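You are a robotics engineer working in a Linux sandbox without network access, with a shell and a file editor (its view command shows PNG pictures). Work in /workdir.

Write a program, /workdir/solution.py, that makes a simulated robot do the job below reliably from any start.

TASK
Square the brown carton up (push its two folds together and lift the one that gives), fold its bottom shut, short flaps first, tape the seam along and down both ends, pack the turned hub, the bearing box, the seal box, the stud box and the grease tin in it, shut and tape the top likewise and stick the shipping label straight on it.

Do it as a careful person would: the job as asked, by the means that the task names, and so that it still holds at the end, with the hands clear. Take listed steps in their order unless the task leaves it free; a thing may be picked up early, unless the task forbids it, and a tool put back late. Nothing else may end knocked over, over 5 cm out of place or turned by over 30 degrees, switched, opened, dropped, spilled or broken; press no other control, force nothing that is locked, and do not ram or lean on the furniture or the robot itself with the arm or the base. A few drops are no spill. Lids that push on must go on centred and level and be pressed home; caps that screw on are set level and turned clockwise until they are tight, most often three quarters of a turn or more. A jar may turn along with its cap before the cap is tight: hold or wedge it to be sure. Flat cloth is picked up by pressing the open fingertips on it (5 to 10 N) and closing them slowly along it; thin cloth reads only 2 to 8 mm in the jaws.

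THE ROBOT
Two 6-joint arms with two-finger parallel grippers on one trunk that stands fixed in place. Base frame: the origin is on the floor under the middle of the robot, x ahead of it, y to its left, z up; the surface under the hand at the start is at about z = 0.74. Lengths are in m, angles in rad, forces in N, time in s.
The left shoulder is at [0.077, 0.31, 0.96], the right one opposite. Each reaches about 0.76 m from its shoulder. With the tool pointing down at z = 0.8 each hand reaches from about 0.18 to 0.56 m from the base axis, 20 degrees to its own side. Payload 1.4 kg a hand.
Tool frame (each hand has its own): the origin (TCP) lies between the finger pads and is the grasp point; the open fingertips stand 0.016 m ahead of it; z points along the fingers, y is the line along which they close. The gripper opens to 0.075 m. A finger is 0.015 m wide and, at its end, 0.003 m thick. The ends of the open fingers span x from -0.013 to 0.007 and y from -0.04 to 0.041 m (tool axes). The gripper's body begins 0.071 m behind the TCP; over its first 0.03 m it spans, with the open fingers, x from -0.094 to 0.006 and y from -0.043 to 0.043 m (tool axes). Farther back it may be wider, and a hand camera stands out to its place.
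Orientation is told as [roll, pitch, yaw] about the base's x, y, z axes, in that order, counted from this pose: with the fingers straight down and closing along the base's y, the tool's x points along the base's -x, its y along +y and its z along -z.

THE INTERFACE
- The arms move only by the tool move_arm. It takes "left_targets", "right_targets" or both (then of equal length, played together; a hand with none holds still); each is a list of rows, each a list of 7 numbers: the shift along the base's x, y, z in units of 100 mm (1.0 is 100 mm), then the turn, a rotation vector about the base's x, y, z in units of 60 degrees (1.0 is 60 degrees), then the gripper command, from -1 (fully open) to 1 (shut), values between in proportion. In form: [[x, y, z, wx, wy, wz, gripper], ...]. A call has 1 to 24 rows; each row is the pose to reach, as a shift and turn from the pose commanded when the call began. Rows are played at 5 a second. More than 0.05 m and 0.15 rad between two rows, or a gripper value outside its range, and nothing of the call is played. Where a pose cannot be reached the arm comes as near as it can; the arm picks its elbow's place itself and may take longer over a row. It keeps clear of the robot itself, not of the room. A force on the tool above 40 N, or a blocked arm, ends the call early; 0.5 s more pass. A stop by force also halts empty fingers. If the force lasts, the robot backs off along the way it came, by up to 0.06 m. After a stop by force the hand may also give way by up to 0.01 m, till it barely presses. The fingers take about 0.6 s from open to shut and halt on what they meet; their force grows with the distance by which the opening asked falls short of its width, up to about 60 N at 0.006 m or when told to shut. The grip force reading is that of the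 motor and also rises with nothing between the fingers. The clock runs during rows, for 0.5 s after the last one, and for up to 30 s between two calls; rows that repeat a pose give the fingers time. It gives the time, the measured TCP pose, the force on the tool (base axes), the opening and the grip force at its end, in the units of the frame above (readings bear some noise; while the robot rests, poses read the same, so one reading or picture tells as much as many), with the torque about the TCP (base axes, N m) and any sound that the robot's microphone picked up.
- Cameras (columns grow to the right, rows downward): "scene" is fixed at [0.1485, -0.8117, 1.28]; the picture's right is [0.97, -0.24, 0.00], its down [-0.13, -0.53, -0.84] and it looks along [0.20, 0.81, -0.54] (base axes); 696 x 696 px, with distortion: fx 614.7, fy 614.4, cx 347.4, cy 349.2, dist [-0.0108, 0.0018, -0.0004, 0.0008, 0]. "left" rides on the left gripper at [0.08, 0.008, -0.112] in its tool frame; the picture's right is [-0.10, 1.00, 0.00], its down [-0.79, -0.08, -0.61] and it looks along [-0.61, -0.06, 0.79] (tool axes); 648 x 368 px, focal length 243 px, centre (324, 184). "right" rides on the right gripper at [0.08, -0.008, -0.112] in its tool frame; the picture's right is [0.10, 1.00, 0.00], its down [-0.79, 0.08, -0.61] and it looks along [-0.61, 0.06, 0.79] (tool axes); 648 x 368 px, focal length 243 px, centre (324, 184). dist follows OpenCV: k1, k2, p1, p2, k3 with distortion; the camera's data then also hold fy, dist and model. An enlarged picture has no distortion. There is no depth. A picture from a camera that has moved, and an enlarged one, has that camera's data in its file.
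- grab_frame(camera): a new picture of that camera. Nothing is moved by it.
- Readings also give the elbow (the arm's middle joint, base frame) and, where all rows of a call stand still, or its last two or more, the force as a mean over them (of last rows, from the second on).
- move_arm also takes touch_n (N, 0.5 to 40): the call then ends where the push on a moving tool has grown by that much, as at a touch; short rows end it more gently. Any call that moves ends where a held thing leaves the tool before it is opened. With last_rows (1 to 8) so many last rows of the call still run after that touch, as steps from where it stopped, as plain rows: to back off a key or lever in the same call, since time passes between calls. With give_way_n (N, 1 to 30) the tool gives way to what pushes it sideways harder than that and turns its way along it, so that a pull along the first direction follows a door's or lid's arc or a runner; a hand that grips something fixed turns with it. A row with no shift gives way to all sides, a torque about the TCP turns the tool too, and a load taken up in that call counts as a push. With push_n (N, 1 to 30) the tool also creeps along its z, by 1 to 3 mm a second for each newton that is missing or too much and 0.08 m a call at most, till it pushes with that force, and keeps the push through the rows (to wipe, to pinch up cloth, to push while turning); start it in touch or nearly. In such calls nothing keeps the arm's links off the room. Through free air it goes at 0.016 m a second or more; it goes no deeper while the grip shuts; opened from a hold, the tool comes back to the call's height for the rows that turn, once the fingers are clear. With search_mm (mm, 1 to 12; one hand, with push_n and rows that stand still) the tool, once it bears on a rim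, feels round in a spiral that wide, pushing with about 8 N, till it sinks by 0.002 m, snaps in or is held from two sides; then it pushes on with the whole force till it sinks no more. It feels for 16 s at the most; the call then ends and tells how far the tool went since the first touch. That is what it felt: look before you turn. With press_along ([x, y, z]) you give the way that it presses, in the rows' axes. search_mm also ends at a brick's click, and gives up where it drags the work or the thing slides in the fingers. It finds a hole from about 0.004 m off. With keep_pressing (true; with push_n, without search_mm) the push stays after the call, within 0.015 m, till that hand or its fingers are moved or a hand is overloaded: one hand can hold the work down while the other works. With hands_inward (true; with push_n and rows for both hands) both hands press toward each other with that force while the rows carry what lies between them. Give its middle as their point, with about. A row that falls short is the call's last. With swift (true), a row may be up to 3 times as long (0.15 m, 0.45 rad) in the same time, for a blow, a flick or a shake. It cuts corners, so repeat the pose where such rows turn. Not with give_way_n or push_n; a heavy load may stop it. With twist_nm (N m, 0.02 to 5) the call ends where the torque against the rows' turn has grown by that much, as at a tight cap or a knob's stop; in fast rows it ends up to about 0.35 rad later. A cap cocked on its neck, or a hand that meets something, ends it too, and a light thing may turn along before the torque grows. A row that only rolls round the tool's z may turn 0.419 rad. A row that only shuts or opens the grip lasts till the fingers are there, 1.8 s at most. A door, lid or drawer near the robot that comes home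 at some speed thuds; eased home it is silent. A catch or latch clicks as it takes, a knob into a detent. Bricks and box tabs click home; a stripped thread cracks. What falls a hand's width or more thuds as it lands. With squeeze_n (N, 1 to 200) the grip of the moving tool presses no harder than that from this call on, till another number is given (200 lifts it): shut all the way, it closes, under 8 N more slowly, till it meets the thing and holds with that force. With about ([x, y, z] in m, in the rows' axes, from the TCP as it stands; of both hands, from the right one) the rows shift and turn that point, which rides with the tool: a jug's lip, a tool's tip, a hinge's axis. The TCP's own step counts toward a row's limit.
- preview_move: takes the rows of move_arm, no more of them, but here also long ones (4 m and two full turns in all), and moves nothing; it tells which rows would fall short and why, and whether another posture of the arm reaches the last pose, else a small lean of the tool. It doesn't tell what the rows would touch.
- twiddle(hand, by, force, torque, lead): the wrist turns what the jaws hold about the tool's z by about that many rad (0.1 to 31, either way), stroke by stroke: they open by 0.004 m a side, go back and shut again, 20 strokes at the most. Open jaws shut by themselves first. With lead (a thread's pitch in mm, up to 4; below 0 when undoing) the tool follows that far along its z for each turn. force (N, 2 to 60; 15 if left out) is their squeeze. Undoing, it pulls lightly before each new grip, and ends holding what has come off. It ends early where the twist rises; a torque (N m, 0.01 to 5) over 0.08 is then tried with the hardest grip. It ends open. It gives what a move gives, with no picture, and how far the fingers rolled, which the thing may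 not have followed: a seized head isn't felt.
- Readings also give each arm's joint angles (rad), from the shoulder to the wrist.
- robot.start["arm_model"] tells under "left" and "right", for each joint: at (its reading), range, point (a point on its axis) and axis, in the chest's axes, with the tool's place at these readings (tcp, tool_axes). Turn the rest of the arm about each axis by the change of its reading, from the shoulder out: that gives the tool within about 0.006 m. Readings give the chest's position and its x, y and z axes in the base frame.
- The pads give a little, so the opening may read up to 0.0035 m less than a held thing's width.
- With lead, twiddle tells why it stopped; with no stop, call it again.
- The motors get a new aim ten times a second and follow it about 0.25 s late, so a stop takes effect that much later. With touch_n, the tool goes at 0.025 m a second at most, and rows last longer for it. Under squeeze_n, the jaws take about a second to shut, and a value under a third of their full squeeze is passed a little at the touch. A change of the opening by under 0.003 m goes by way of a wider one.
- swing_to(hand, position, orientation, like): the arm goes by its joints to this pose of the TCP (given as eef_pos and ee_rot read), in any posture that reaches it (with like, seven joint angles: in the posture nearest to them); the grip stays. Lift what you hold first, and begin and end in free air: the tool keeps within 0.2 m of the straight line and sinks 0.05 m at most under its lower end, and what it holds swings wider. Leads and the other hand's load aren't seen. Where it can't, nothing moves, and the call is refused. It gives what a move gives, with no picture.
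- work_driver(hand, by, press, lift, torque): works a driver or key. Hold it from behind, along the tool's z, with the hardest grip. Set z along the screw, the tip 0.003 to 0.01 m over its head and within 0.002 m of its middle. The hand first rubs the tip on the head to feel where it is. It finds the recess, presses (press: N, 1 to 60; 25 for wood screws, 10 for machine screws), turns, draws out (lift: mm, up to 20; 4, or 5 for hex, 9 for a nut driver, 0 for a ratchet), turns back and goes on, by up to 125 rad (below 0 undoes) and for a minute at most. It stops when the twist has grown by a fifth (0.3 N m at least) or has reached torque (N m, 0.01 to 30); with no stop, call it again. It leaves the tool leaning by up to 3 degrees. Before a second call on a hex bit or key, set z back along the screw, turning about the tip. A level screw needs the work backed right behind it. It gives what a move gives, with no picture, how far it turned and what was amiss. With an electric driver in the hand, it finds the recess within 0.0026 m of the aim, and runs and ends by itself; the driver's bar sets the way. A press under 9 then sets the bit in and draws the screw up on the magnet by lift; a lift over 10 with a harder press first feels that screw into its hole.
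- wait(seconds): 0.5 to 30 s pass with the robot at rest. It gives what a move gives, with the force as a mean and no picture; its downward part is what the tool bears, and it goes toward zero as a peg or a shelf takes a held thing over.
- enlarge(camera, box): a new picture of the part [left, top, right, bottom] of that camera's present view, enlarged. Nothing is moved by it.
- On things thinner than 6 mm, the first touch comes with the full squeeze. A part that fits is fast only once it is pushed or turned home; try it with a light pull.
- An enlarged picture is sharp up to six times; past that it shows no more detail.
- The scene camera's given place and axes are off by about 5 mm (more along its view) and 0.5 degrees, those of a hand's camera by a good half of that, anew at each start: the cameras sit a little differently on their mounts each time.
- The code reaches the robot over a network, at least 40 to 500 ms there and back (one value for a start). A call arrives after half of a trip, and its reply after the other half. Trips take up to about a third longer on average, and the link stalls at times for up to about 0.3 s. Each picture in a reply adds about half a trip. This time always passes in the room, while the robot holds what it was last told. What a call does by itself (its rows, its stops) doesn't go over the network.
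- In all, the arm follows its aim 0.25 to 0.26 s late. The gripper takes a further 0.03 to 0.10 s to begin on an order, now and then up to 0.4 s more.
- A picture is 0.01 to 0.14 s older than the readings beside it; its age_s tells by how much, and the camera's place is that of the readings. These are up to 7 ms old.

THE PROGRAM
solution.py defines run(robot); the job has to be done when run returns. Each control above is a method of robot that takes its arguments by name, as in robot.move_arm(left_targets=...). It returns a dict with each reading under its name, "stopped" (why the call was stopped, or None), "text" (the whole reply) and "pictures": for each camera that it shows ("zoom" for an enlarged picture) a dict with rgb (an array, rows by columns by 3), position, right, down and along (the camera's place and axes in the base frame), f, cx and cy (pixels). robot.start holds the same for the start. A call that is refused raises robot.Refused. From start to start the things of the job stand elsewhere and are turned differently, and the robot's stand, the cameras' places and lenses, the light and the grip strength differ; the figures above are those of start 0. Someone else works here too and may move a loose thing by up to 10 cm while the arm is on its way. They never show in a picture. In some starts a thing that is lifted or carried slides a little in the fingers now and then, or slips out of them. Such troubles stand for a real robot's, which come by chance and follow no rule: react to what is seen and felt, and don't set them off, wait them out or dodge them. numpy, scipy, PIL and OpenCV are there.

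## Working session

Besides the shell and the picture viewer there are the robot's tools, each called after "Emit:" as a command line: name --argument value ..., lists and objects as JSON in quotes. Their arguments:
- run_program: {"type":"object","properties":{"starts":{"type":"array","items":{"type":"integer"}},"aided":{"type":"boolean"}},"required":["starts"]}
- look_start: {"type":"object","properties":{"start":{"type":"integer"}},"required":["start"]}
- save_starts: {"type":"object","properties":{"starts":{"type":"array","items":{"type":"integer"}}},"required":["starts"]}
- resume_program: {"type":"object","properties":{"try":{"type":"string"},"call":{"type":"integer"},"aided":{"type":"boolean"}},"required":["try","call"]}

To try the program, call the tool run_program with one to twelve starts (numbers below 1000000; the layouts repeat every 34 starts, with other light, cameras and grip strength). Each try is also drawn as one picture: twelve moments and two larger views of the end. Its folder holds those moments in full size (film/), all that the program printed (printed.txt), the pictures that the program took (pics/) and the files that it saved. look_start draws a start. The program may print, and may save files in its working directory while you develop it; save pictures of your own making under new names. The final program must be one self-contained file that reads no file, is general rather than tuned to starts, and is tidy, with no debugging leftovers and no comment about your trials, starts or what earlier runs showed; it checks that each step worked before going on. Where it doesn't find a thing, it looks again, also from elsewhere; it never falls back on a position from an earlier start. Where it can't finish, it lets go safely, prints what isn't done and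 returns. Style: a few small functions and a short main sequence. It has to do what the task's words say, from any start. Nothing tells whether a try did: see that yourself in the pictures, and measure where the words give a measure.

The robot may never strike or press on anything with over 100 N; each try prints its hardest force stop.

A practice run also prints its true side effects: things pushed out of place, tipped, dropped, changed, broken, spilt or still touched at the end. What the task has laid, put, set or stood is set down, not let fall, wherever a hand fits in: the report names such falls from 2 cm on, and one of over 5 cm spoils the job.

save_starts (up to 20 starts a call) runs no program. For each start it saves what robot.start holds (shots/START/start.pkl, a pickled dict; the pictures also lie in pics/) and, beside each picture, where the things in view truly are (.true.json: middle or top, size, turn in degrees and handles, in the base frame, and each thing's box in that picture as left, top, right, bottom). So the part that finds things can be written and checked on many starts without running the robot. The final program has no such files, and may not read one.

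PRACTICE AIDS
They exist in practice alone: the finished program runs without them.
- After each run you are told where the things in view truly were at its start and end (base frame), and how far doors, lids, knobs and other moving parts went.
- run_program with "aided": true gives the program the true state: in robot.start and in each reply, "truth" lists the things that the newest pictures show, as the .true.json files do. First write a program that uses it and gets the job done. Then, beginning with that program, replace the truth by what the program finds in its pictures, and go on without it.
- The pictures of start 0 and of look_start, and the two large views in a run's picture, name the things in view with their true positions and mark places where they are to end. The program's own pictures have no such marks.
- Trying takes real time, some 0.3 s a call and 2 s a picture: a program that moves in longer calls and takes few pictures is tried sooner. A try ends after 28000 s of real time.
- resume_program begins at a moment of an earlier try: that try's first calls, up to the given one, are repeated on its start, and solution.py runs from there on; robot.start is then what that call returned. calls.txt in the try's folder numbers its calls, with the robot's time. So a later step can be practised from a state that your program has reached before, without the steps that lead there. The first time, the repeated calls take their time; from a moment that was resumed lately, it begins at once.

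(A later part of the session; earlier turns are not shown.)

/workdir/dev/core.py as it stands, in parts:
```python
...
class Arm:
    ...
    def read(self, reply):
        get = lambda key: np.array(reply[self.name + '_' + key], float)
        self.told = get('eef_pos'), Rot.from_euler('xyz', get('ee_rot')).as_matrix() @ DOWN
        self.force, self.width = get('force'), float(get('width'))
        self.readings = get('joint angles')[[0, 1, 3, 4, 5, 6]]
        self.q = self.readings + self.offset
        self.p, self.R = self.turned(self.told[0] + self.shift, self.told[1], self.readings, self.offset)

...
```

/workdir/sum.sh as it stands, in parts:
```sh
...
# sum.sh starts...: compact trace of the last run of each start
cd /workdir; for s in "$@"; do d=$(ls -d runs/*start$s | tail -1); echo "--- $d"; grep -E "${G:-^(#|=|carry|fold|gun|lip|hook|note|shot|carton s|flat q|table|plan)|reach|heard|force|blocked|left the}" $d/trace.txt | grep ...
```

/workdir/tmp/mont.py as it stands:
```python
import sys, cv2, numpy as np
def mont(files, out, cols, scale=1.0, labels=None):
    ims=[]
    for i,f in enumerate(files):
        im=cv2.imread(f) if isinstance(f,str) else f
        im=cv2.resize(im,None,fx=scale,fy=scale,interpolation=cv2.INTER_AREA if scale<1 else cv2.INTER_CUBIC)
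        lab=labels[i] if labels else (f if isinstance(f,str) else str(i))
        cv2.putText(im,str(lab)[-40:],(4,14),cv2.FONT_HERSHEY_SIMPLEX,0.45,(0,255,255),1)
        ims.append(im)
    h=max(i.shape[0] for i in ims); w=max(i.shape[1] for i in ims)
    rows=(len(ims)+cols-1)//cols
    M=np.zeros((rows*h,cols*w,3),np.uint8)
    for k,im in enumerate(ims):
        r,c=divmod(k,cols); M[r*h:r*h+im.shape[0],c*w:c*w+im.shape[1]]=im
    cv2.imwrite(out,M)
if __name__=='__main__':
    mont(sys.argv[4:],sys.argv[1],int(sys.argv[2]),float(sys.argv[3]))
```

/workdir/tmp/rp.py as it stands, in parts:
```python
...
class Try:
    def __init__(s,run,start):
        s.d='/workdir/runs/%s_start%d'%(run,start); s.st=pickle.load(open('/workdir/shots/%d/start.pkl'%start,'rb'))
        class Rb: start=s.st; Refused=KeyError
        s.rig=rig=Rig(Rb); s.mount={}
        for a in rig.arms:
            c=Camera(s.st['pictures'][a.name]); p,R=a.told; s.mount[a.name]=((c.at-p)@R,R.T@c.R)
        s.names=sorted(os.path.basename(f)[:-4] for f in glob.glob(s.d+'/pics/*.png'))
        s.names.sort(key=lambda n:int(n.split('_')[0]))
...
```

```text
truly, at the start (base frame, m): brown carton middle [0.445, -0.283, 0.742], turned -91.0 degrees; turned hub middle [0.355, 0.15, 0.755], turned 4.0 degrees; brown carton inside top [0.405, -0.283, 0.818], turned -91.0 degrees; bearing box middle [0.372, -0.126, 0.75], turned -40.0 degrees; seal box middle [0.487, -0.094, 0.751], turned -146.0 degrees; stud box middle [0.546, 0.077, 0.754], turned 35.0 degrees; grease tin middle [0.43, 0.089, 0.753], turned -5.0 degrees; shipping label middle [0.618, -0.04, 0.815], turned -90.0 degrees; brown carton left bottom flap middle [0.365, -0.252, 0.748], turned to 0.0 degrees (shut 90.0, open 0.0); brown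 carton front bottom flap middle [0.361, -0.283, 0.742], turned to 0.0 degrees (shut 90.0, open 0.0); brown carton left wall middle [0.445, -0.253, 0.748], turned to 2.0 degrees (shut 90.0, open 0.0); brown carton back bottom flap middle [0.359, -0.432, 0.751], turned to 0.0 degrees (shut 90.0, open 0.0); brown carton left top flap middle [0.525, -0.254, 0.748], turned to 0.0 degrees (shut 90.0, open 0.0); brown carton right bottom flap middle [0.363, -0.463, 0.744], turned to -0.0 degrees (shut 90.0, open 0.0); brown carton back wall middle [0.443, -0.433, 0.751], turned to 178.0 degrees (shut 90.0, open 0.0); brown carton front top flap middle [0.529, -0.284, 0.742], turned to 0.0 degrees (shut 90.0, open 0.0)
truly, at the end (base frame, m): brown carton middle [0.523, -0.098, 0.787], turned -43.0 degrees; shipping label middle [0.497, -0.129, 0.835], turned -132.0 degrees; brown carton back top flap middle [0.447, -0.184, 0.833], turned to 89.8 degrees (shut 90.0, open 0.0); brown carton back wall middle [0.421, -0.213, 0.787], turned to 91.0 degrees (shut 90.0, open 0.0); brown carton right top flap middle [0.522, -0.202, 0.829], turned to 90.0 degrees (shut 90.0, open 0.0); brown carton left top flap middle [0.422, -0.108, 0.829], turned to 90.0 degrees (shut 90.0, open 0.0); brown carton front top flap middle [0.497, -0.126, 0.833], turned to 90.3 degrees (shut 90.0, open 0.0); brown carton right wall middle [0.55, -0.228, 0.787], turned to 89.0 degrees (shut 90.0, open 0.0); brown carton back bottom flap middle [0.447, -0.185, 0.742], turned to 90.0 degrees (shut 90.0, open 0.0); brown carton left wall middle [0.393, -0.083, 0.787], turned to 89.0 degrees (shut 90.0, open 0.0)
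truly, parts that move: brown carton left bottom flap turns from 90 (shut) to 0 (open) degrees: 0 at the start, 0 to 146.2 on the way, 89.7 at the end; brown carton front bottom flap turns from 90 (shut) to 0 (open) degrees: 0 at the start, -1.5 to 90.4 on the way, 90 at the end; brown carton left wall turns from 90 (shut) to 0 (open) degrees: 2 at the start, 2 to 107.7 on the way, 89 at the end; brown carton back bottom flap turns from 90 (shut) to 0 (open) degrees: 0 at the start, -1.5 to 90.4 on the way, 90 at the end; brown carton left top flap turns from 90 (shut) to 0 (open) degrees: 0 at the start, -85 to 141.3 on the way, 90 at the end; brown carton right bottom flap turns from 90 (shut) to 0 (open) degrees: -0 at the start, -0 to 153.6 on the way, 89.7 at the end; brown carton back wall turns from 90 (shut) to 0 (open) degrees: 178 at the start, 45 to 178 on the way, 91 at the end; brown carton front top flap turns from 90 (shut) to 0 (open) degrees: 0 at the start, 0 to 90.3 on the way, 90.3 at the end

start 359: the program ran to its end; ended at 1239 s after 819 calls; force stops 0; side effects: none; picture: runs/077_start359/film.png
truly, at the start (base frame, m): turned hub middle [0.557, -0.091, 0.755], turned -29.0 degrees; brown carton inside top [0.36, -0.175, 0.818], turned -90.0 degrees; bearing box middle [0.255, 0.256, 0.75], turned 76.0 degrees; seal box middle [0.27, 0.089, 0.751], turned 177.0 degrees; stud box middle [0.431, 0.074, 0.754], turned 144.0 degrees; grease tin middle [0.488, 0.173, 0.753], turned 130.0 degrees; shipping label middle [0.518, 0.06, 0.815], turned -90.0 degrees; brown carton back wall middle [0.4, -0.325, 0.751], turned to 178.0 degrees (shut 90.0, open 0.0); brown carton back bottom flap middle [0.316, -0.325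, 0.751], turned to 0.0 degrees (shut 90.0, open 0.0); brown carton right wall middle [0.4, -0.355, 0.744], turned to 2.0 degrees (shut 90.0, open 0.0); brown carton right bottom flap middle [0.32, -0.355, 0.744], turned to -0.0 degrees (shut 90.0, open 0.0); brown carton front bottom flap middle [0.316, -0.175, 0.742], turned to 0.0 degrees (shut 90.0, open 0.0); brown carton left wall middle [0.4, -0.145, 0.748], turned to 2.0 degrees (shut 90.0, open 0.0); brown carton back top flap middle [0.484, -0.325, 0.751], turned to 0.0 degrees (shut 90.0, open 0.0); brown carton left bottom flap middle [0.32, -0.145, 0.748], turned to 0.0 degrees (shut 90.0, open 0.0); brown carton right top flap middle [0.48, -0.355, 0.744], turned to -0.0 degrees (shut 90.0, open 0.0)
truly, at the end (base frame, m): brown carton middle [0.476, -0.134, 0.787], turned -50.0 degrees; shipping label middle [0.443, -0.159, 0.835], turned -140.0 degrees; brown carton back top flap middle [0.39, -0.211, 0.833], turned to 90.0 degrees (shut 90.0, open 0.0); brown carton right top flap middle [0.462, -0.238, 0.829], turned to 90.0 degrees (shut 90.0, open 0.0); brown carton back wall middle [0.36, -0.235, 0.787], turned to 91.1 degrees (shut 90.0, open 0.0); brown carton right wall middle [0.487, -0.267, 0.787], turned to 88.9 degrees (shut 90.0, open 0.0); brown carton front top flap middle [0.447, -0.159, 0.833], turned to 90.3 degrees (shut 90.0, open 0.0); brown carton left top flap middle [0.375, -0.132, 0.829], turned to 90.0 degrees (shut 90.0, open 0.0); brown carton back bottom flap middle [0.39, -0.211, 0.742], turned to 90.0 degrees (shut 90.0, open 0.0); brown carton left wall middle [0.349, -0.103, 0.787], turned to 88.9 degrees (shut 90.0, open 0.0); red tape gun middle [0.434, -0.569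, 0.769], turned 10.0 degrees; label feeder middle [0.551, 0.06, 0.777], turned -90.0 degrees; carton leaflet middle [0.739, -0.25, 0.873], turned -90.0 degrees
truly, parts that move: brown carton back wall turns from 90 (shut) to 0 (open) degrees: 178 at the start, 45 to 178 on the way, 91.1 at the end; brown carton back bottom flap turns from 90 (shut) to 0 (open) degrees: 0 at the start, 0 to 90.4 on the way, 90 at the end; brown carton right wall turns from 90 (shut) to 0 (open) degrees: 2 at the start, 2 to 135 on the way, 88.9 at the end; brown carton right bottom flap turns from 90 (shut) to 0 (open) degrees: -0 at the start, -0 to 148.6 on the way, 89.7 at the end; brown carton front bottom flap turns from 90 (shut) to 0 (open) degrees: 0 at the start, -0.1 to 90.4 on the way, 90 at the end; brown carton left wall turns from 90 (shut) to 0 (open) degrees: 2 at the start, 2 to 135 on the way, 88.9 at the end; brown carton back top flap turns from 90 (shut) to 0 (open) degrees: 0 at the start, -0.4 to 90.3 on the way, 90 at the end; brown carton left bottom flap turns from 90 (shut) to 0 (open) degrees: 0 at the start, 0 to 153 on the way, 89.7 at the end
Interrupted while trying to fold the long flaps: the left hand is held up.
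Interrupted while trying to fold the long flaps: the left hand is held up.
Interrupted while trying to pack the stud box: the right hand is held up.

start 360: the program ran to its end; ended at 1465 s after 935 calls; force stops 0; side effects: none; picture: runs/077_start360/film.png
truly, at the start (base frame, m): brown carton middle [0.499, -0.267, 0.742], turned -80.0 degrees; turned hub middle [0.631, 0.13, 0.755], turned -32.0 degrees; brown carton inside top [0.46, -0.274, 0.818], turned -80.0 degrees; bearing box middle [0.393, -0.032, 0.75], turned -70.0 degrees; seal box middle [0.451, 0.218, 0.751], turned -168.0 degrees; stud box middle [0.49, -0.05, 0.754], turned -127.0 degrees; grease tin middle [0.489, 0.056, 0.753], turned -107.0 degrees; shipping label middle [0.599, -0.015, 0.815], turned -97.0 degrees; brown carton left bottom flap middle [0.415, -0.251, 0.748], turned to 0.0 degrees (shut 90.0, open 0.0); brown carton front bottom flap middle [0.416, -0.282, 0.742], turned to 0.0 degrees (shut 90.0, open 0.0); brown carton left wall middle [0.493, -0.237, 0.748], turned to 2.0 degrees (shut 90.0, open 0.0); brown carton back bottom flap middle [0.442, -0.429, 0.751], turned to 0.0 degrees (shut 90.0, open 0.0); brown carton left top flap middle [0.572, -0.223, 0.748], turned to 0.0 degrees (shut 90.0, open 0.0); brown carton front top flap middle [0.581, -0.252, 0.742], turned to 0.0 degrees (shut 90.0, open 0.0); brown carton right bottom flap middle [0.451, -0.458, 0.744], turned to -0.0 degrees (shut 90.0, open 0.0); brown carton back wall middle [0.525, -0.415, 0.751], turned to 178.0 degrees (shut 90.0, open 0.0)
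truly, at the end (base frame, m): brown carton middle [0.526, -0.069, 0.787], turned -42.0 degrees; shipping label middle [0.499, -0.095, 0.836], turned -131.0 degrees; brown carton back top flap middle [0.45, -0.156, 0.833], turned to 89.9 degrees (shut 90.0, open 0.0); brown carton back wall middle [0.424, -0.184, 0.787], turned to 91.0 degrees (shut 90.0, open 0.0); brown carton right top flap middle [0.525, -0.173, 0.829], turned to 90.0 degrees (shut 90.0, open 0.0); brown carton left top flap middle [0.425, -0.08, 0.829], turned to 90.0 degrees (shut 90.0, open 0.0); brown carton right wall middle [0.554, -0.199, 0.787], turned to 89.0 degrees (shut 90.0, open 0.0); brown carton front top flap middle [0.5, -0.097, 0.833], turned to 90.3 degrees (shut 90.0, open 0.0); brown carton back bottom flap middle [0.45, -0.156, 0.742], turned to 90.0 degrees (shut 90.0, open 0.0); brown carton left wall middle [0.396, -0.055, 0.787], turned to 89.0 degrees (shut 90.0, open 0.0)
truly, parts that move: brown carton left bottom flap turns from 90 (shut) to 0 (open) degrees: 0 at the start, 0 to 152.3 on the way, 89.7 at the end; brown carton front bottom flap turns from 90 (shut) to 0 (open) degrees: 0 at the start, -0.1 to 90.4 on the way, 90 at the end; brown carton left wall turns from 90 (shut) to 0 (open) degrees: 2 at the start, 2 to 123.3 on the way, 89 at the end; brown carton back bottom flap turns from 90 (shut) to 0 (open) degrees: 0 at the start, 0 to 90.4 on the way, 90 at the end; brown carton left top flap turns from 90 (shut) to 0 (open) degrees: 0 at the start, -45.3 to 141.3 on the way, 90 at the end; brown carton front top flap turns from 90 (shut) to 0 (open) degrees: 0 at the start, 0 to 90.3 on the way, 90.3 at the end; brown carton right bottom flap turns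 from 90 (shut) to 0 (open) degrees: -0 at the start, -0 to 153.4 on the way, 89.7 at the end; brown carton back wall turns from 90 (shut) to 0 (open) degrees: 178 at the start, 45 to 178 on the way, 91 at the end
Interrupted while trying to pack the grease tin: stopped in row 3 (left hand): the held thing left the tool; the commanded pose is now the measured one.

start 361: the program ran to its end; ended at 1662 s after 1046 calls; force stops 1, the hardest at 40 N; side effects: none; picture: runs/077_start361/film.png
truly, at the start (base frame, m): brown carton middle [0.407, -0.202, 0.742], turned -76.0 degrees; turned hub middle [0.374, -0.011, 0.755], turned -5.0 degrees; brown carton inside top [0.369, -0.211, 0.818], turned -76.0 degrees; bearing box middle [0.269, -0.052, 0.75], turned 72.0 degrees; seal box middle [0.356, 0.095, 0.751], turned 14.0 degrees; stud box middle [0.496, 0.227, 0.754], turned 43.0 degrees; grease tin middle [0.358, 0.172, 0.753], turned -173.0 degrees; shipping label middle [0.471, 0.008, 0.815], turned -88.0 degrees; brown carton left bottom flap middle [0.323, -0.192, 0.748], turned to 0.0 degrees (shut 90.0, open 0.0); brown carton front bottom flap middle [0.326, -0.222, 0.742], turned to 0.0 degrees (shut 90.0, open 0.0); brown carton left wall middle [0.4, -0.173, 0.748], turned to 2.0 degrees (shut 90.0, open 0.0); brown carton back bottom flap middle [0.361, -0.368, 0.751], turned to 0.0 degrees (shut 90.0, open 0.0); brown carton back wall middle [0.443, -0.348, 0.751], turned to 178.0 degrees (shut 90.0, open 0.0); brown carton right bottom flap middle [0.372, -0.396, 0.744], turned to -0.0 degrees (shut 90.0, open 0.0); brown carton left top flap middle [0.478, -0.154, 0.748], turned to 0.0 degrees (shut 90.0, open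 0.0); brown carton front top flap middle [0.489, -0.182, 0.742], turned to 0.0 degrees (shut 90.0, open 0.0)
truly, at the end (base frame, m): brown carton middle [0.508, -0.123, 0.787], turned -43.0 degrees; shipping label middle [0.477, -0.152, 0.835], turned -133.0 degrees; brown carton back top flap middle [0.432, -0.21, 0.833], turned to 89.9 degrees (shut 90.0, open 0.0); brown carton back wall middle [0.406, -0.238, 0.787], turned to 91.5 degrees (shut 90.0, open 0.0); brown carton right top flap middle [0.507, -0.228, 0.829], turned to 90.0 degrees (shut 90.0, open 0.0); brown carton left top flap middle [0.407, -0.133, 0.829], turned to 90.0 degrees (shut 90.0, open 0.0); brown carton front top flap middle [0.482, -0.151, 0.833], turned to 90.3 degrees (shut 90.0, open 0.0); brown carton right wall middle [0.535, -0.253, 0.787], turned to 88.5 degrees (shut 90.0, open 0.0); brown carton left wall middle [0.379, -0.108, 0.787], turned to 88.5 degrees (shut 90.0, open 0.0); red tape gun middle [0.459, -0.597, 0.769], turned 16.0 degrees
truly, parts that move: brown carton left bottom flap turns from 90 (shut) to 0 (open) degrees: 0 at the start, -0.4 to 154.5 on the way, 89.7 at the end; brown carton front bottom flap turns from 90 (shut) to 0 (open) degrees: 0 at the start, -0.8 to 90.4 on the way, 90 at the end; brown carton left wall turns from 90 (shut) to 0 (open) degrees: 2 at the start, 2 to 132.9 on the way, 88.5 at the end; brown carton back bottom flap turns from 90 (shut) to 0 (open) degrees: 0 at the start, -0.6 to 90.4 on the way, 90 at the end; brown carton back wall turns from 90 (shut) to 0 (open) degrees: 178 at the start, 47.1 to 178 on the way, 91.5 at the end; brown carton right bottom flap turns from 90 (shut) to 0 (open) degrees: -0 at the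 start, -4 to 150 on the way, 89.7 at the end; brown carton left top flap turns from 90 (shut) to 0 (open) degrees: 0 at the start, -92.9 to 141.3 on the way, 90 at the end; brown carton front top flap turns from 90 (shut) to 0 (open) degrees: 0 at the start, -0.7 to 90.3 on the way, 90.3 at the end
Interrupted while trying to square the carton up: the left forearm leant on something, up to 12 N.
Interrupted while trying to turn the carton over: stopped in row 11 (left hand): the force on the tool passed its limit at 40 N (the readings are from after the stop); the commanded pose is now the measured one.
Interrupted while trying to tape the seam: the long flaps do not go down.
Interrupted while trying to pack the turned hub: stopped in row 1 (right hand): the held thing left the tool; the commanded pose is now the measured one.
Interrupted while trying to move the tape gun: the tape gun has been moved.

start 362: the program ran to its end; ended at 1362 s after 950 calls; force stops 0; side effects: none; picture: runs/077_start362/film.png
truly, at the start (base frame, m): brown carton middle [0.48, -0.3, 0.742], turned -101.0 degrees; turned hub middle [0.488, 0.021, 0.755], turned 80.0 degrees; brown carton inside top [0.441, -0.292, 0.818], turned -101.0 degrees; bearing box middle [0.382, -0.009, 0.75], turned 71.0 degrees; seal box middle [0.405, 0.1, 0.751], turned -3.0 degrees; stud box middle [0.429, -0.116, 0.754], turned -43.0 degrees; grease tin middle [0.621, 0.025, 0.753], turned 108.0 degrees; shipping label middle [0.612, -0.092, 0.815], turned -88.0 degrees; brown carton left bottom flap middle [0.407, -0.255, 0.748], turned to 0.0 degrees (shut 90.0, open 0.0); brown carton front bottom flap middle [0.398, -0.284, 0.742], turned to 0.0 degrees (shut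 90.0, open 0.0); brown carton left wall middle [0.486, -0.27, 0.748], turned to 2.0 degrees (shut 90.0, open 0.0); brown carton back bottom flap middle [0.369, -0.431, 0.751], turned to 0.0 degrees (shut 90.0, open 0.0); brown carton back wall middle [0.451, -0.447, 0.751], turned to 178.0 degrees (shut 90.0, open 0.0); brown carton right bottom flap middle [0.367, -0.461, 0.744], turned to -0.0 degrees (shut 90.0, open 0.0); brown carton left top flap middle [0.564, -0.286, 0.748], turned to 0.0 degrees (shut 90.0, open 0.0); brown carton front top flap middle [0.562, -0.316, 0.742], turned to 0.0 degrees (shut 90.0, open 0.0)
truly, at the end (base frame, m): brown carton middle [0.522, -0.114, 0.787], turned -42.0 degrees; shipping label middle [0.496, -0.139, 0.835], turned -132.0 degrees; brown carton back top flap middle [0.448, -0.203, 0.833], turned to 89.8 degrees (shut 90.0, open 0.0); brown carton back wall middle [0.423, -0.231, 0.787], turned to 91.5 degrees (shut 90.0, open 0.0); brown carton right top flap middle [0.523, -0.219, 0.829], turned to 90.0 degrees (shut 90.0, open 0.0); brown carton left top flap middle [0.422, -0.126, 0.829], turned to 90.0 degrees (shut 90.0, open 0.0); brown carton front top flap middle [0.497, -0.142, 0.833], turned to 90.3 degrees (shut 90.0, open 0.0); brown carton right wall middle [0.552, -0.244, 0.787], turned to 88.5 degrees (shut 90.0, open 0.0); brown carton back bottom flap middle [0.448, -0.203, 0.742], turned to 90.0 degrees (shut 90.0, open 0.0); brown carton left wall middle [0.392, -0.102, 0.787], turned to 88.5 degrees (shut 90.0, open 0.0)
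truly, parts that move: brown carton left bottom flap turns from 90 (shut) to 0 (open) degrees: 0 at the start, 0 to 151.3 on the way, 89.7 at the end; brown carton front bottom flap turns from 90 (shut) to 0 (open) degrees: 0 at the start, -0.1 to 90.4 on the way, 90 at the end; brown carton left wall turns from 90 (shut) to 0 (open) degrees: 2 at the start, 2 to 133.9 on the way, 88.5 at the end; brown carton back bottom flap turns from 90 (shut) to 0 (open) degrees: 0 at the start, 0 to 90.4 on the way, 90 at the end; brown carton back wall turns from 90 (shut) to 0 (open) degrees: 178 at the start, 46.1 to 178 on the way, 91.5 at the end; brown carton right bottom flap turns from 90 (shut) to 0 (open) degrees: -0 at the start, -0.2 to 153.5 on the way, 89.7 at the end; brown carton left top flap turns from 90 (shut) to 0 (open) degrees: 0 at the start, -73.3 to 141.2 on the way, 90 at the end; brown carton front top flap turns from 90 (shut) to 0 (open) degrees: 0 at the start, 0 to 90.3 on the way, 90.3 at the end
Interrupted while trying to move the stud box aside: stopped in row 3 (left hand): the held thing left the tool; the commanded pose is now the measured one.
Interrupted while trying to pack the bearing box: the bearing box is not in the hand.
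Interrupted while trying to pack the bearing box: the bearing box has been moved.
Interrupted while trying to pack the bearing box: stopped in row 3 (right hand): the held thing left the tool; the commanded pose is now the measured one.

start 363: the program ran to its end; ended at 1283 s after 869 calls; force stops 0; side effects: none; picture: runs/077_start363/film.png
truly, at the start (base frame, m): brown carton middle [0.474, -0.109, 0.742], turned -97.0 degrees; turned hub middle [0.505, 0.188, 0.755], turned 17.0 degrees; brown carton inside top [0.435, -0.104, 0.818], turned -97.0 degrees; bearing box middle [0.313, 0.044, 0.75], turned -51.0 degrees; seal box middle [0.394, 0.201, 0.751], turned -96.0 degrees; stud box middle [0.455, 0.097, 0.754], turned 57.0 degrees; grease tin middle [0.474, 0.32, 0.753], turned -84.0 degrees; shipping label middle [0.584, 0.057, 0.815], turned -91.0 degrees; brown carton back bottom flap middle [0.372, -0.247, 0.751], turned to 0.0 degrees (shut 90.0, open 0.0); brown carton front bottom flap middle [0.391, -0.098, 0.742], turned to 0.0 degrees (shut 90.0, open 0.0); brown carton left bottom flap middle [0.399, -0.069, 0.748], turned to 0.0 degrees (shut 90.0, open 0.0); brown carton back wall middle [0.455, -0.258, 0.751], turned to 178.0 degrees (shut 90.0, open 0.0); brown carton left wall middle [0.478, -0.079, 0.748], turned to 2.0 degrees (shut 90.0, open 0.0); brown carton back top flap middle [0.538, -0.268, 0.751], turned to 0.0 degrees (shut 90.0, open 0.0); brown carton front top flap middle [0.557, -0.119, 0.742], turned to 0.0 degrees (shut 90.0, open 0.0); brown carton left top flap middle [0.557, -0.089, 0.748], turned to 0.0 degrees (shut 90.0, open 0.0)
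truly, at the end (base frame, m): brown carton middle [0.471, -0.158, 0.787], turned -48.0 degrees; shipping label middle [0.443, -0.185, 0.835], turned -136.0 degrees; brown carton back top flap middle [0.387, -0.238, 0.833], turned to 90.0 degrees (shut 90.0, open 0.0); brown carton right top flap middle [0.46, -0.263, 0.829], turned to 90.0 degrees (shut 90.0, open 0.0); brown carton back wall middle [0.359, -0.264, 0.787], turned to 91.4 degrees (shut 90.0, open 0.0); brown carton front top flap middle [0.442, -0.184, 0.833], turned to 90.3 degrees (shut 90.0, open 0.0); brown carton right wall middle [0.486, -0.291, 0.787], turned to 88.6 degrees (shut 90.0, open 0.0); brown carton left top flap middle [0.369, -0.16, 0.829], turned to 90.0 degrees (shut 90.0, open 0.0); brown carton back bottom flap middle [0.387, -0.238, 0.742], turned to 90.0 degrees (shut 90.0, open 0.0); brown carton left wall middle [0.343, -0.132, 0.787], turned to 88.6 degrees (shut 90.0, open 0.0); red tape gun middle [0.504, -0.518, 0.769], turned 23.0 degrees; brown carton left bottom flap middle [0.369, -0.16, 0.745], turned to 89.7 degrees (shut 90.0, open 0.0); brown carton front bottom flap middle [0.442, -0.184, 0.742], turned to 90.0 degrees (shut 90.0, open 0.0)
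truly, parts that move: brown carton back bottom flap turns from 90 (shut) to 0 (open) degrees: 0 at the start, -1.2 to 90.4 on the way, 90 at the end; brown carton front bottom flap turns from 90 (shut) to 0 (open) degrees: 0 at the start, -2.1 to 90.4 on the way, 90 at the end; brown carton left bottom flap turns from 90 (shut) to 0 (open) degrees: 0 at the start, -0.5 to 153.1 on the way, 89.7 at the end; brown carton back wall turns from 90 (shut) to 0 (open) degrees: 178 at the start, 45 to 178 on the way, 91.4 at the end; brown carton left wall turns from 90 (shut) to 0 (open) degrees: 2 at the start, 2 to 104.1 on the way, 88.6 at the end; brown carton back top flap turns from 90 (shut) to 0 (open) degrees: 0 at the start, -0.9 to 90.3 on the way, 90 at the end; brown carton front top flap turns from 90 (shut) to 0 (open) degrees: 0 at the start, -2.4 to 90.3 on the way, 90.3 at the end; brown carton left top flap turns from 90 (shut) to 0 (open) degrees: 0 at the start, -72.8 to 141.3 on the way, 90 at the end
Interrupted while trying to move the bearing box aside: stopped in row 3 (left hand): the held thing left the tool; the commanded pose is now the measured one.
Interrupted while trying to turn the carton over: the carton has been moved.
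Interrupted while trying to pack the stud box: stopped in row 3 (left hand): the held thing left the tool; the commanded pose is now the measured one.
Interrupted while trying to pack the stud box: the stud box is not in the hand.
Interrupted while trying to pack the stud box: the stud box has been moved.
Interrupted while trying to pack the grease tin: stopped in row 3 (left hand): the held thing left the tool; the commanded pose is now the measured one.
```

```bash
cd /workdir; cp solution.py old/final_0818.py; cp -r dev old/dev_0818; ls runs/077_start355/film runs/077_start355/pics | grep -v json | tr '\n' ' '; tail -75 runs/077_start355/calls.txt | cut -c1-150 | head -50
```

```text
runs/077_start355/film: 00_0s.png 01_28s.png 02_52s.png 03_79s.png 04_100s.png 05_129s.png 06_156s.png 07_201s.png 08_238s.png 09_301s.png 10_349s.png 11_408s.png  runs/077_start355/pics: 000_left.png 000_right.png 000_scene.png 004_left.png 005_right.png 009_left.png 010_right.png 014_left.png 015_right.png 019_left.png 020_right.png 024_left.png 025_right.png 026_scene.png 029_zoom.png 030_right.png 043_zoom.png 045_right.png 049_left.png 050_right.png 054_left.png 055_right.png 059_left.png 060_right.png 064_left.png 065_right.png 069_left.png 070_right.png 071_scene.png 075_zoom.png 076_left.png 093_zoom.png 094_left.png 098_zoom.png 099_left.png 100_right.png 109_zoom.png 110_left.png 111_right.png 115_zoom.png 116_left.png 117_right.png 130_zoom.png 131_left.png 132_right.png 139_zoom.png 140_left.png 141_right.png 145_zoom.png 146_left.png 147_right.png 155_zoom.png 156_left.png 157_right.png 166_zoom.png 167_left.png 168_right.png 173_zoom.png 174_left.png 175_right.png 184_zoom.png 185_left.png 186_right.png 189_left.png 190_right.png 194_left.png 195_right.png 198_left.png 199_right.png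 203_left.png 204_right.png 207_left.png 208_right.png 209_scene.png 212_left.png 213_right.png 217_left.png 218_right.png 221_left.png 222_right.png 225_left.png 226_right.png 230_left.png 231_right.png 232_scene.png 128 240.2 s move_arm
129 240.7 s enlarge
130 241.4 s grab_frame
131 242.1 s grab_frame
132 248.4 s move_arm
133 254.2 s move_arm
134 255.9 s move_arm
135 261.9 s wait
136 267.1 s move_arm
137 270.4 s move_arm
138 270.9 s enlarge
139 271.6 s grab_frame
140 272.2 s grab_frame
141 279.7 s move_arm
142 282.3 s move_arm
143 284.9 s move_arm
144 285.3 s enlarge
145 286.0 s grab_frame
146 286.7 s grab_frame
147 288.3 s move_arm
148 289.4 s move_arm
149 290.6 s move_arm
150 293.2 s move_arm
151 299.0 s move_arm
152 301.4 s move_arm
153 303.5 s move_arm
154 304.0 s enlarge
155 304.7 s grab_frame
156 305.4 s grab_frame
157 312.1 s move_arm
158 316.2 s move_arm
159 316.7 s grab_frame
160 317.3 s grab_frame
161 321.7 s move_arm
162 324.3 s move_arm
163 324.8 s grab_frame
164 325.5 s grab_frame
165 329.7 s move_arm
166 333.0 s move_arm
167 333.5 s grab_frame
168 334.2 s grab_frame
169 337.2 s move_arm
170 340.4 s move_arm
171 340.8 s grab_frame
172 341.5 s grab_frame
173 345.7 s move_arm
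174 347.5 s move_arm
175 347.9 s grab_frame
176 348.6 s grab_frame
177 349.3 s grab_frame
```

View /workdir/runs/077_start355/film.png

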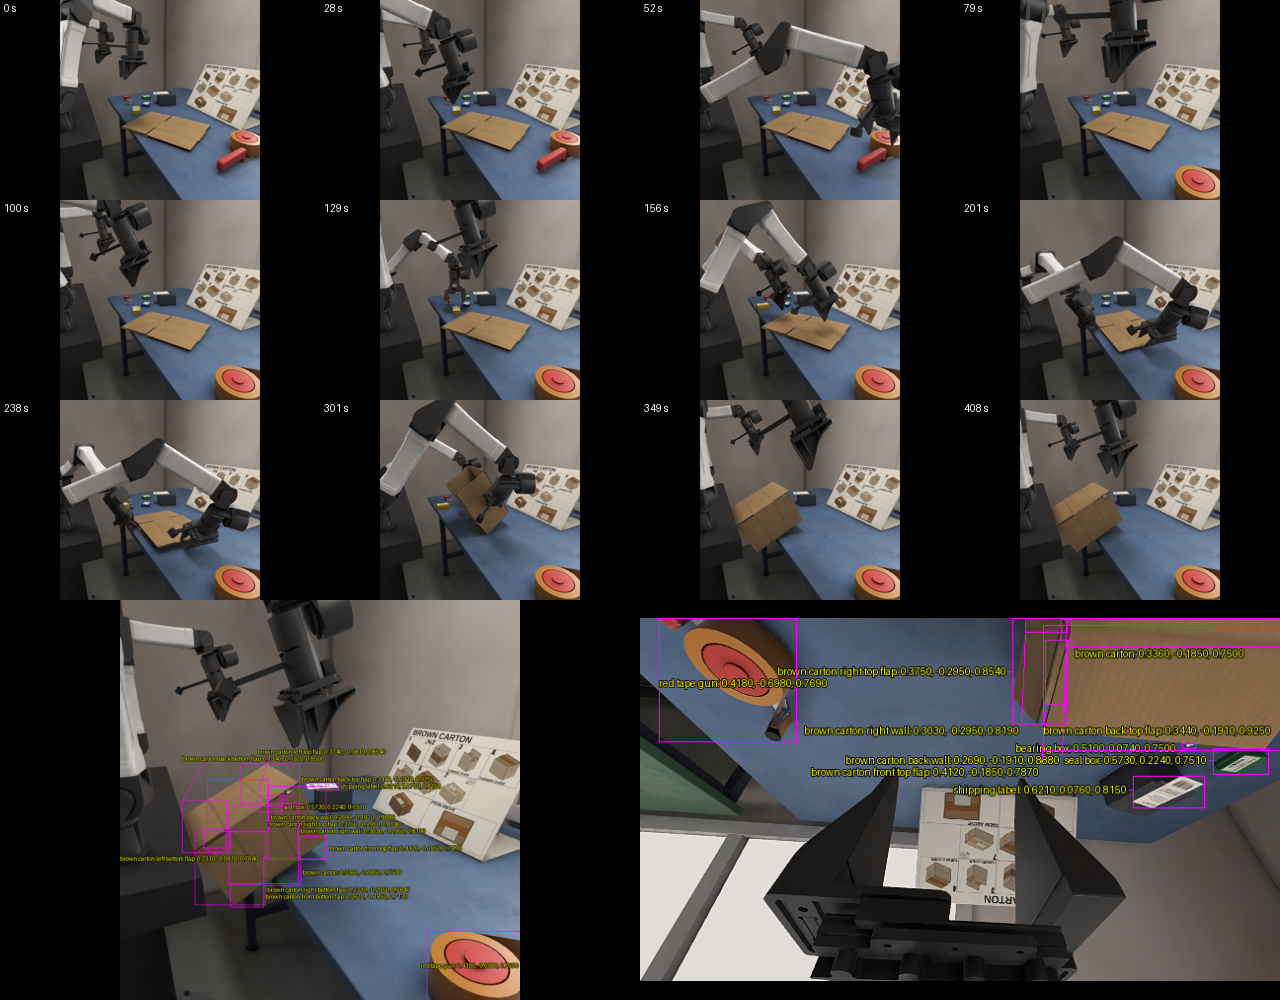

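```bash
cd /workdir; d=runs/077_start355; python3 tmp/mont.py tmp/m.png 3 0.75 $d/pics/166_zoom.png $d/pics/173_zoom.png $d/film/09_301s.png $d/pics/184_zoom.png $d/pics/174_left.png $d/pics/175_right.png $d/pics/185_left.png $d/pics/186_right.png
```

```text
(no output)
```

View /workdir/tmp/m.png

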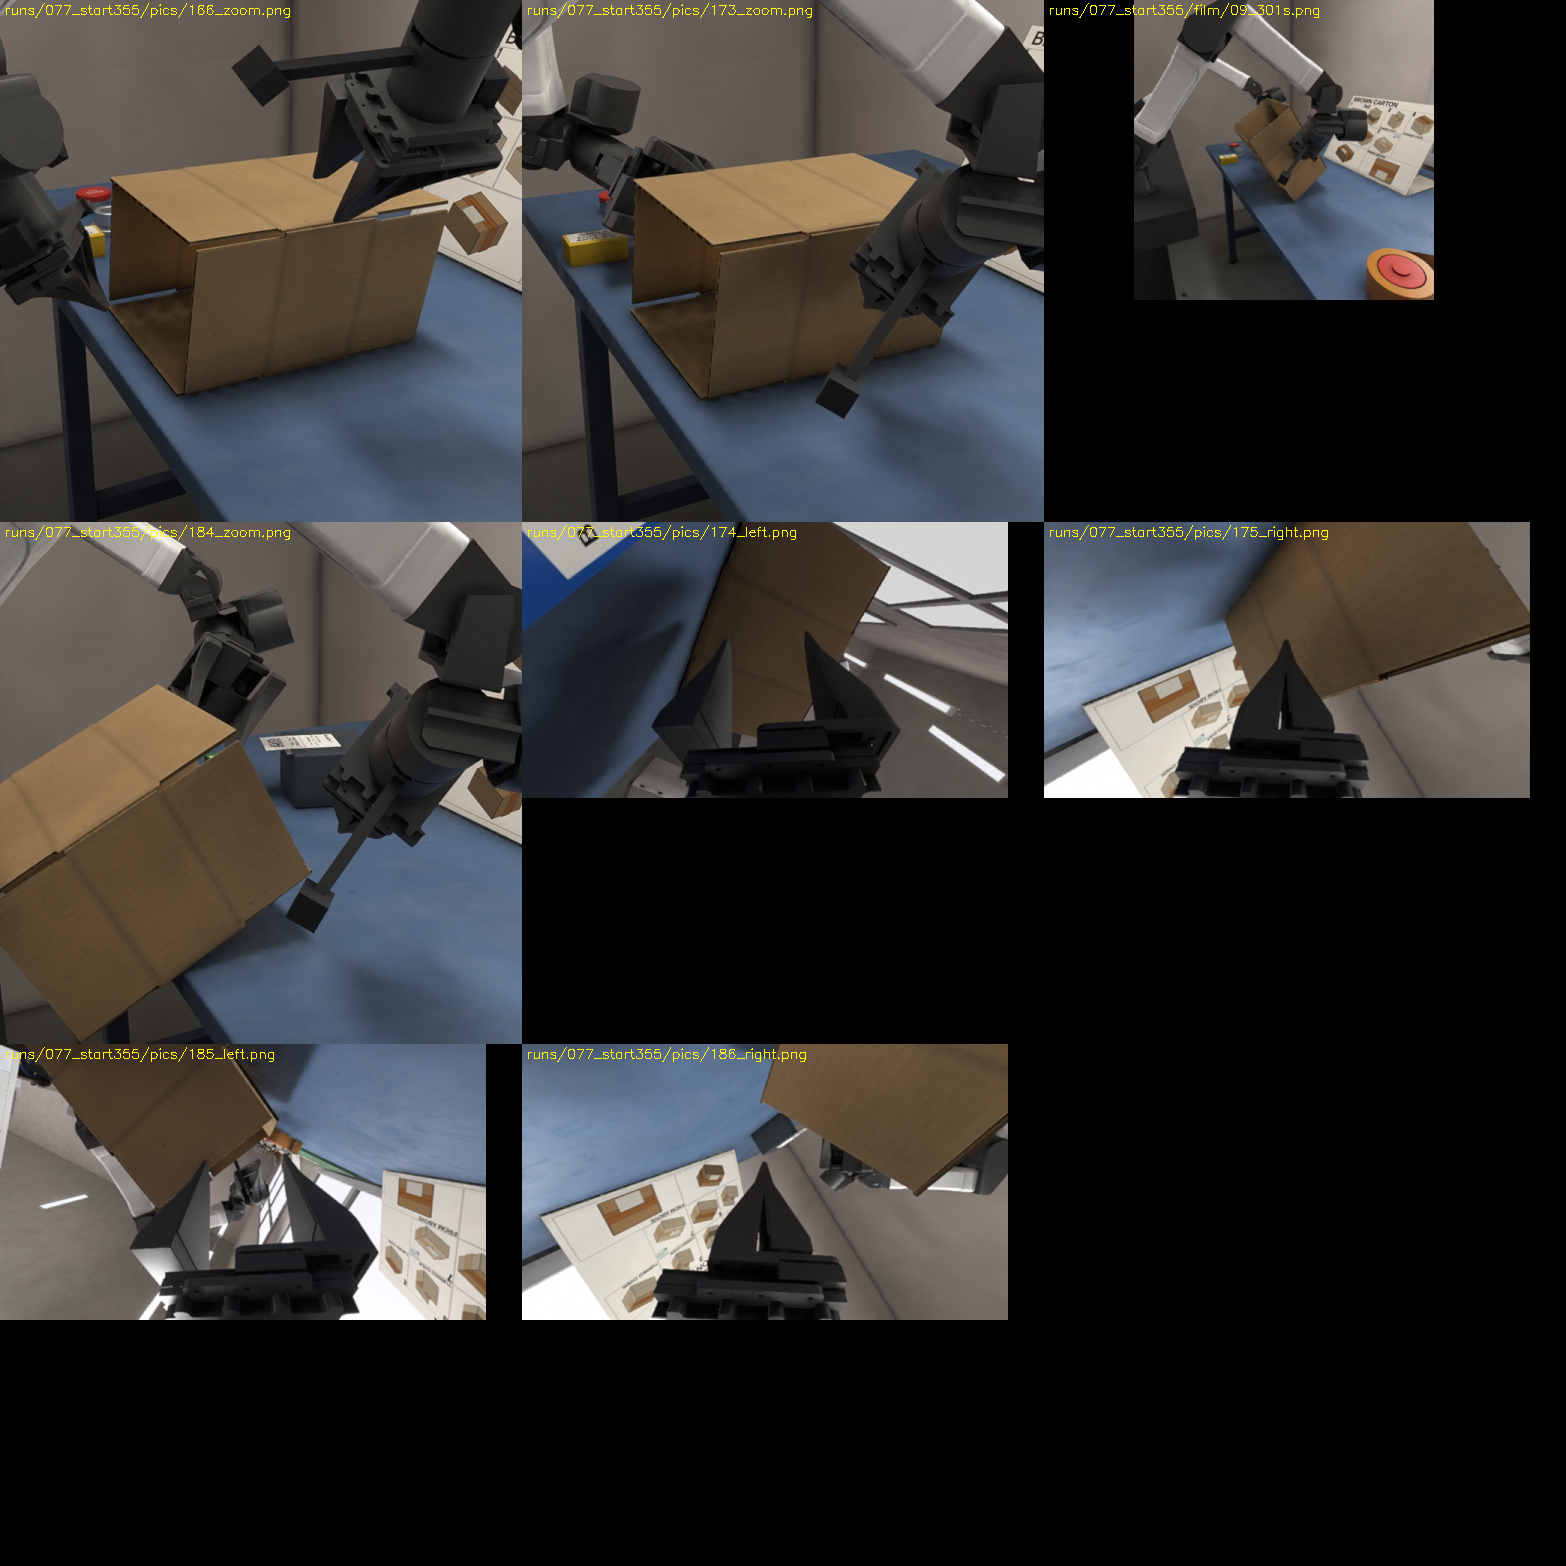

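Emit:
save_starts --starts '[355]'

```text
shots/355: start.pkl, pics/000_scene.true.json, pics/000_right.true.json, pics/000_left.true.json
```

```bash
cd /workdir; cat > tmp/ends.py <<'EOF'
import sys,glob,cv2,numpy as np,os
run=sys.argv[1]; tiles=[]
for d in sorted(glob.glob('runs/%s_start*'%run)):
    if len(sys.argv)>3 and d.split('start')[1] not in sys.argv[3:]: continue
    if 'Stopped' in open(d+'/printed.txt').read(): continue
    ps=sorted(glob.glob(d+'/pics/*.png'),key=lambda f:int(os.path.basename(f).split('_')[0]))
    n=[os.path.basename(p)[:-4].split('_')[1] for p in ps]
    # tape inspections are two (zoom,left,right) sets in a row with consecutive numbers
    num=[int(os.path.basename(p).split('_')[0]) for p in ps]
    idx=[k for k in range(len(ps)-5) if n[k:k+6]==['zoom','left','right']*2 and num[k+5]-num[k]==5]
    k0=[k for k in idx if num[k]<num[idx[0]]+150][-1]; k1=idx[-1]
    last=[k for k in range(len(ps)-1) if n[k:k+5]==['zoom','left','right','zoom','right']][-1]
    row=[]
    for k in (k0+3,k0+4,k1+3,k1+4,last+4):
        im=cv2.imread(ps[k]); 
        if n[k]!='zoom': im=im[:300,124:524]
        im=cv2.resize(im,(int(im.shape[1]*240/im.shape[0]),240),interpolation=cv2.INTER_AREA)
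        cv2.putText(im,d[-3:]+' '+os.path.basename(ps[k])[:-4],(3,12),0,.4,(0,255,255),1); row.append(im)
    tiles.append(np.hstack(row)); print(d,[num[k] for k in idx])
cv2.imwrite(sys.argv[2],np.vstack(tiles))
EOF
python3 tmp/ends.py 077 tmp/a.png 352 353 354 356 357 358; python3 tmp/ends.py 077 tmp/b.png 359 360 361 362 363
```

```text
runs/077_start352 [369, 752]
runs/077_start353 [346, 741]
runs/077_start354 [348, 787]
runs/077_start356 [342, 858]
runs/077_start357 [342, 818]
runs/077_start358 [352, 834]
runs/077_start359 [377, 767]
runs/077_start360 [387, 905]
runs/077_start361 [448, 966]
runs/077_start362 [392, 919]
runs/077_start363 [414, 843]
```

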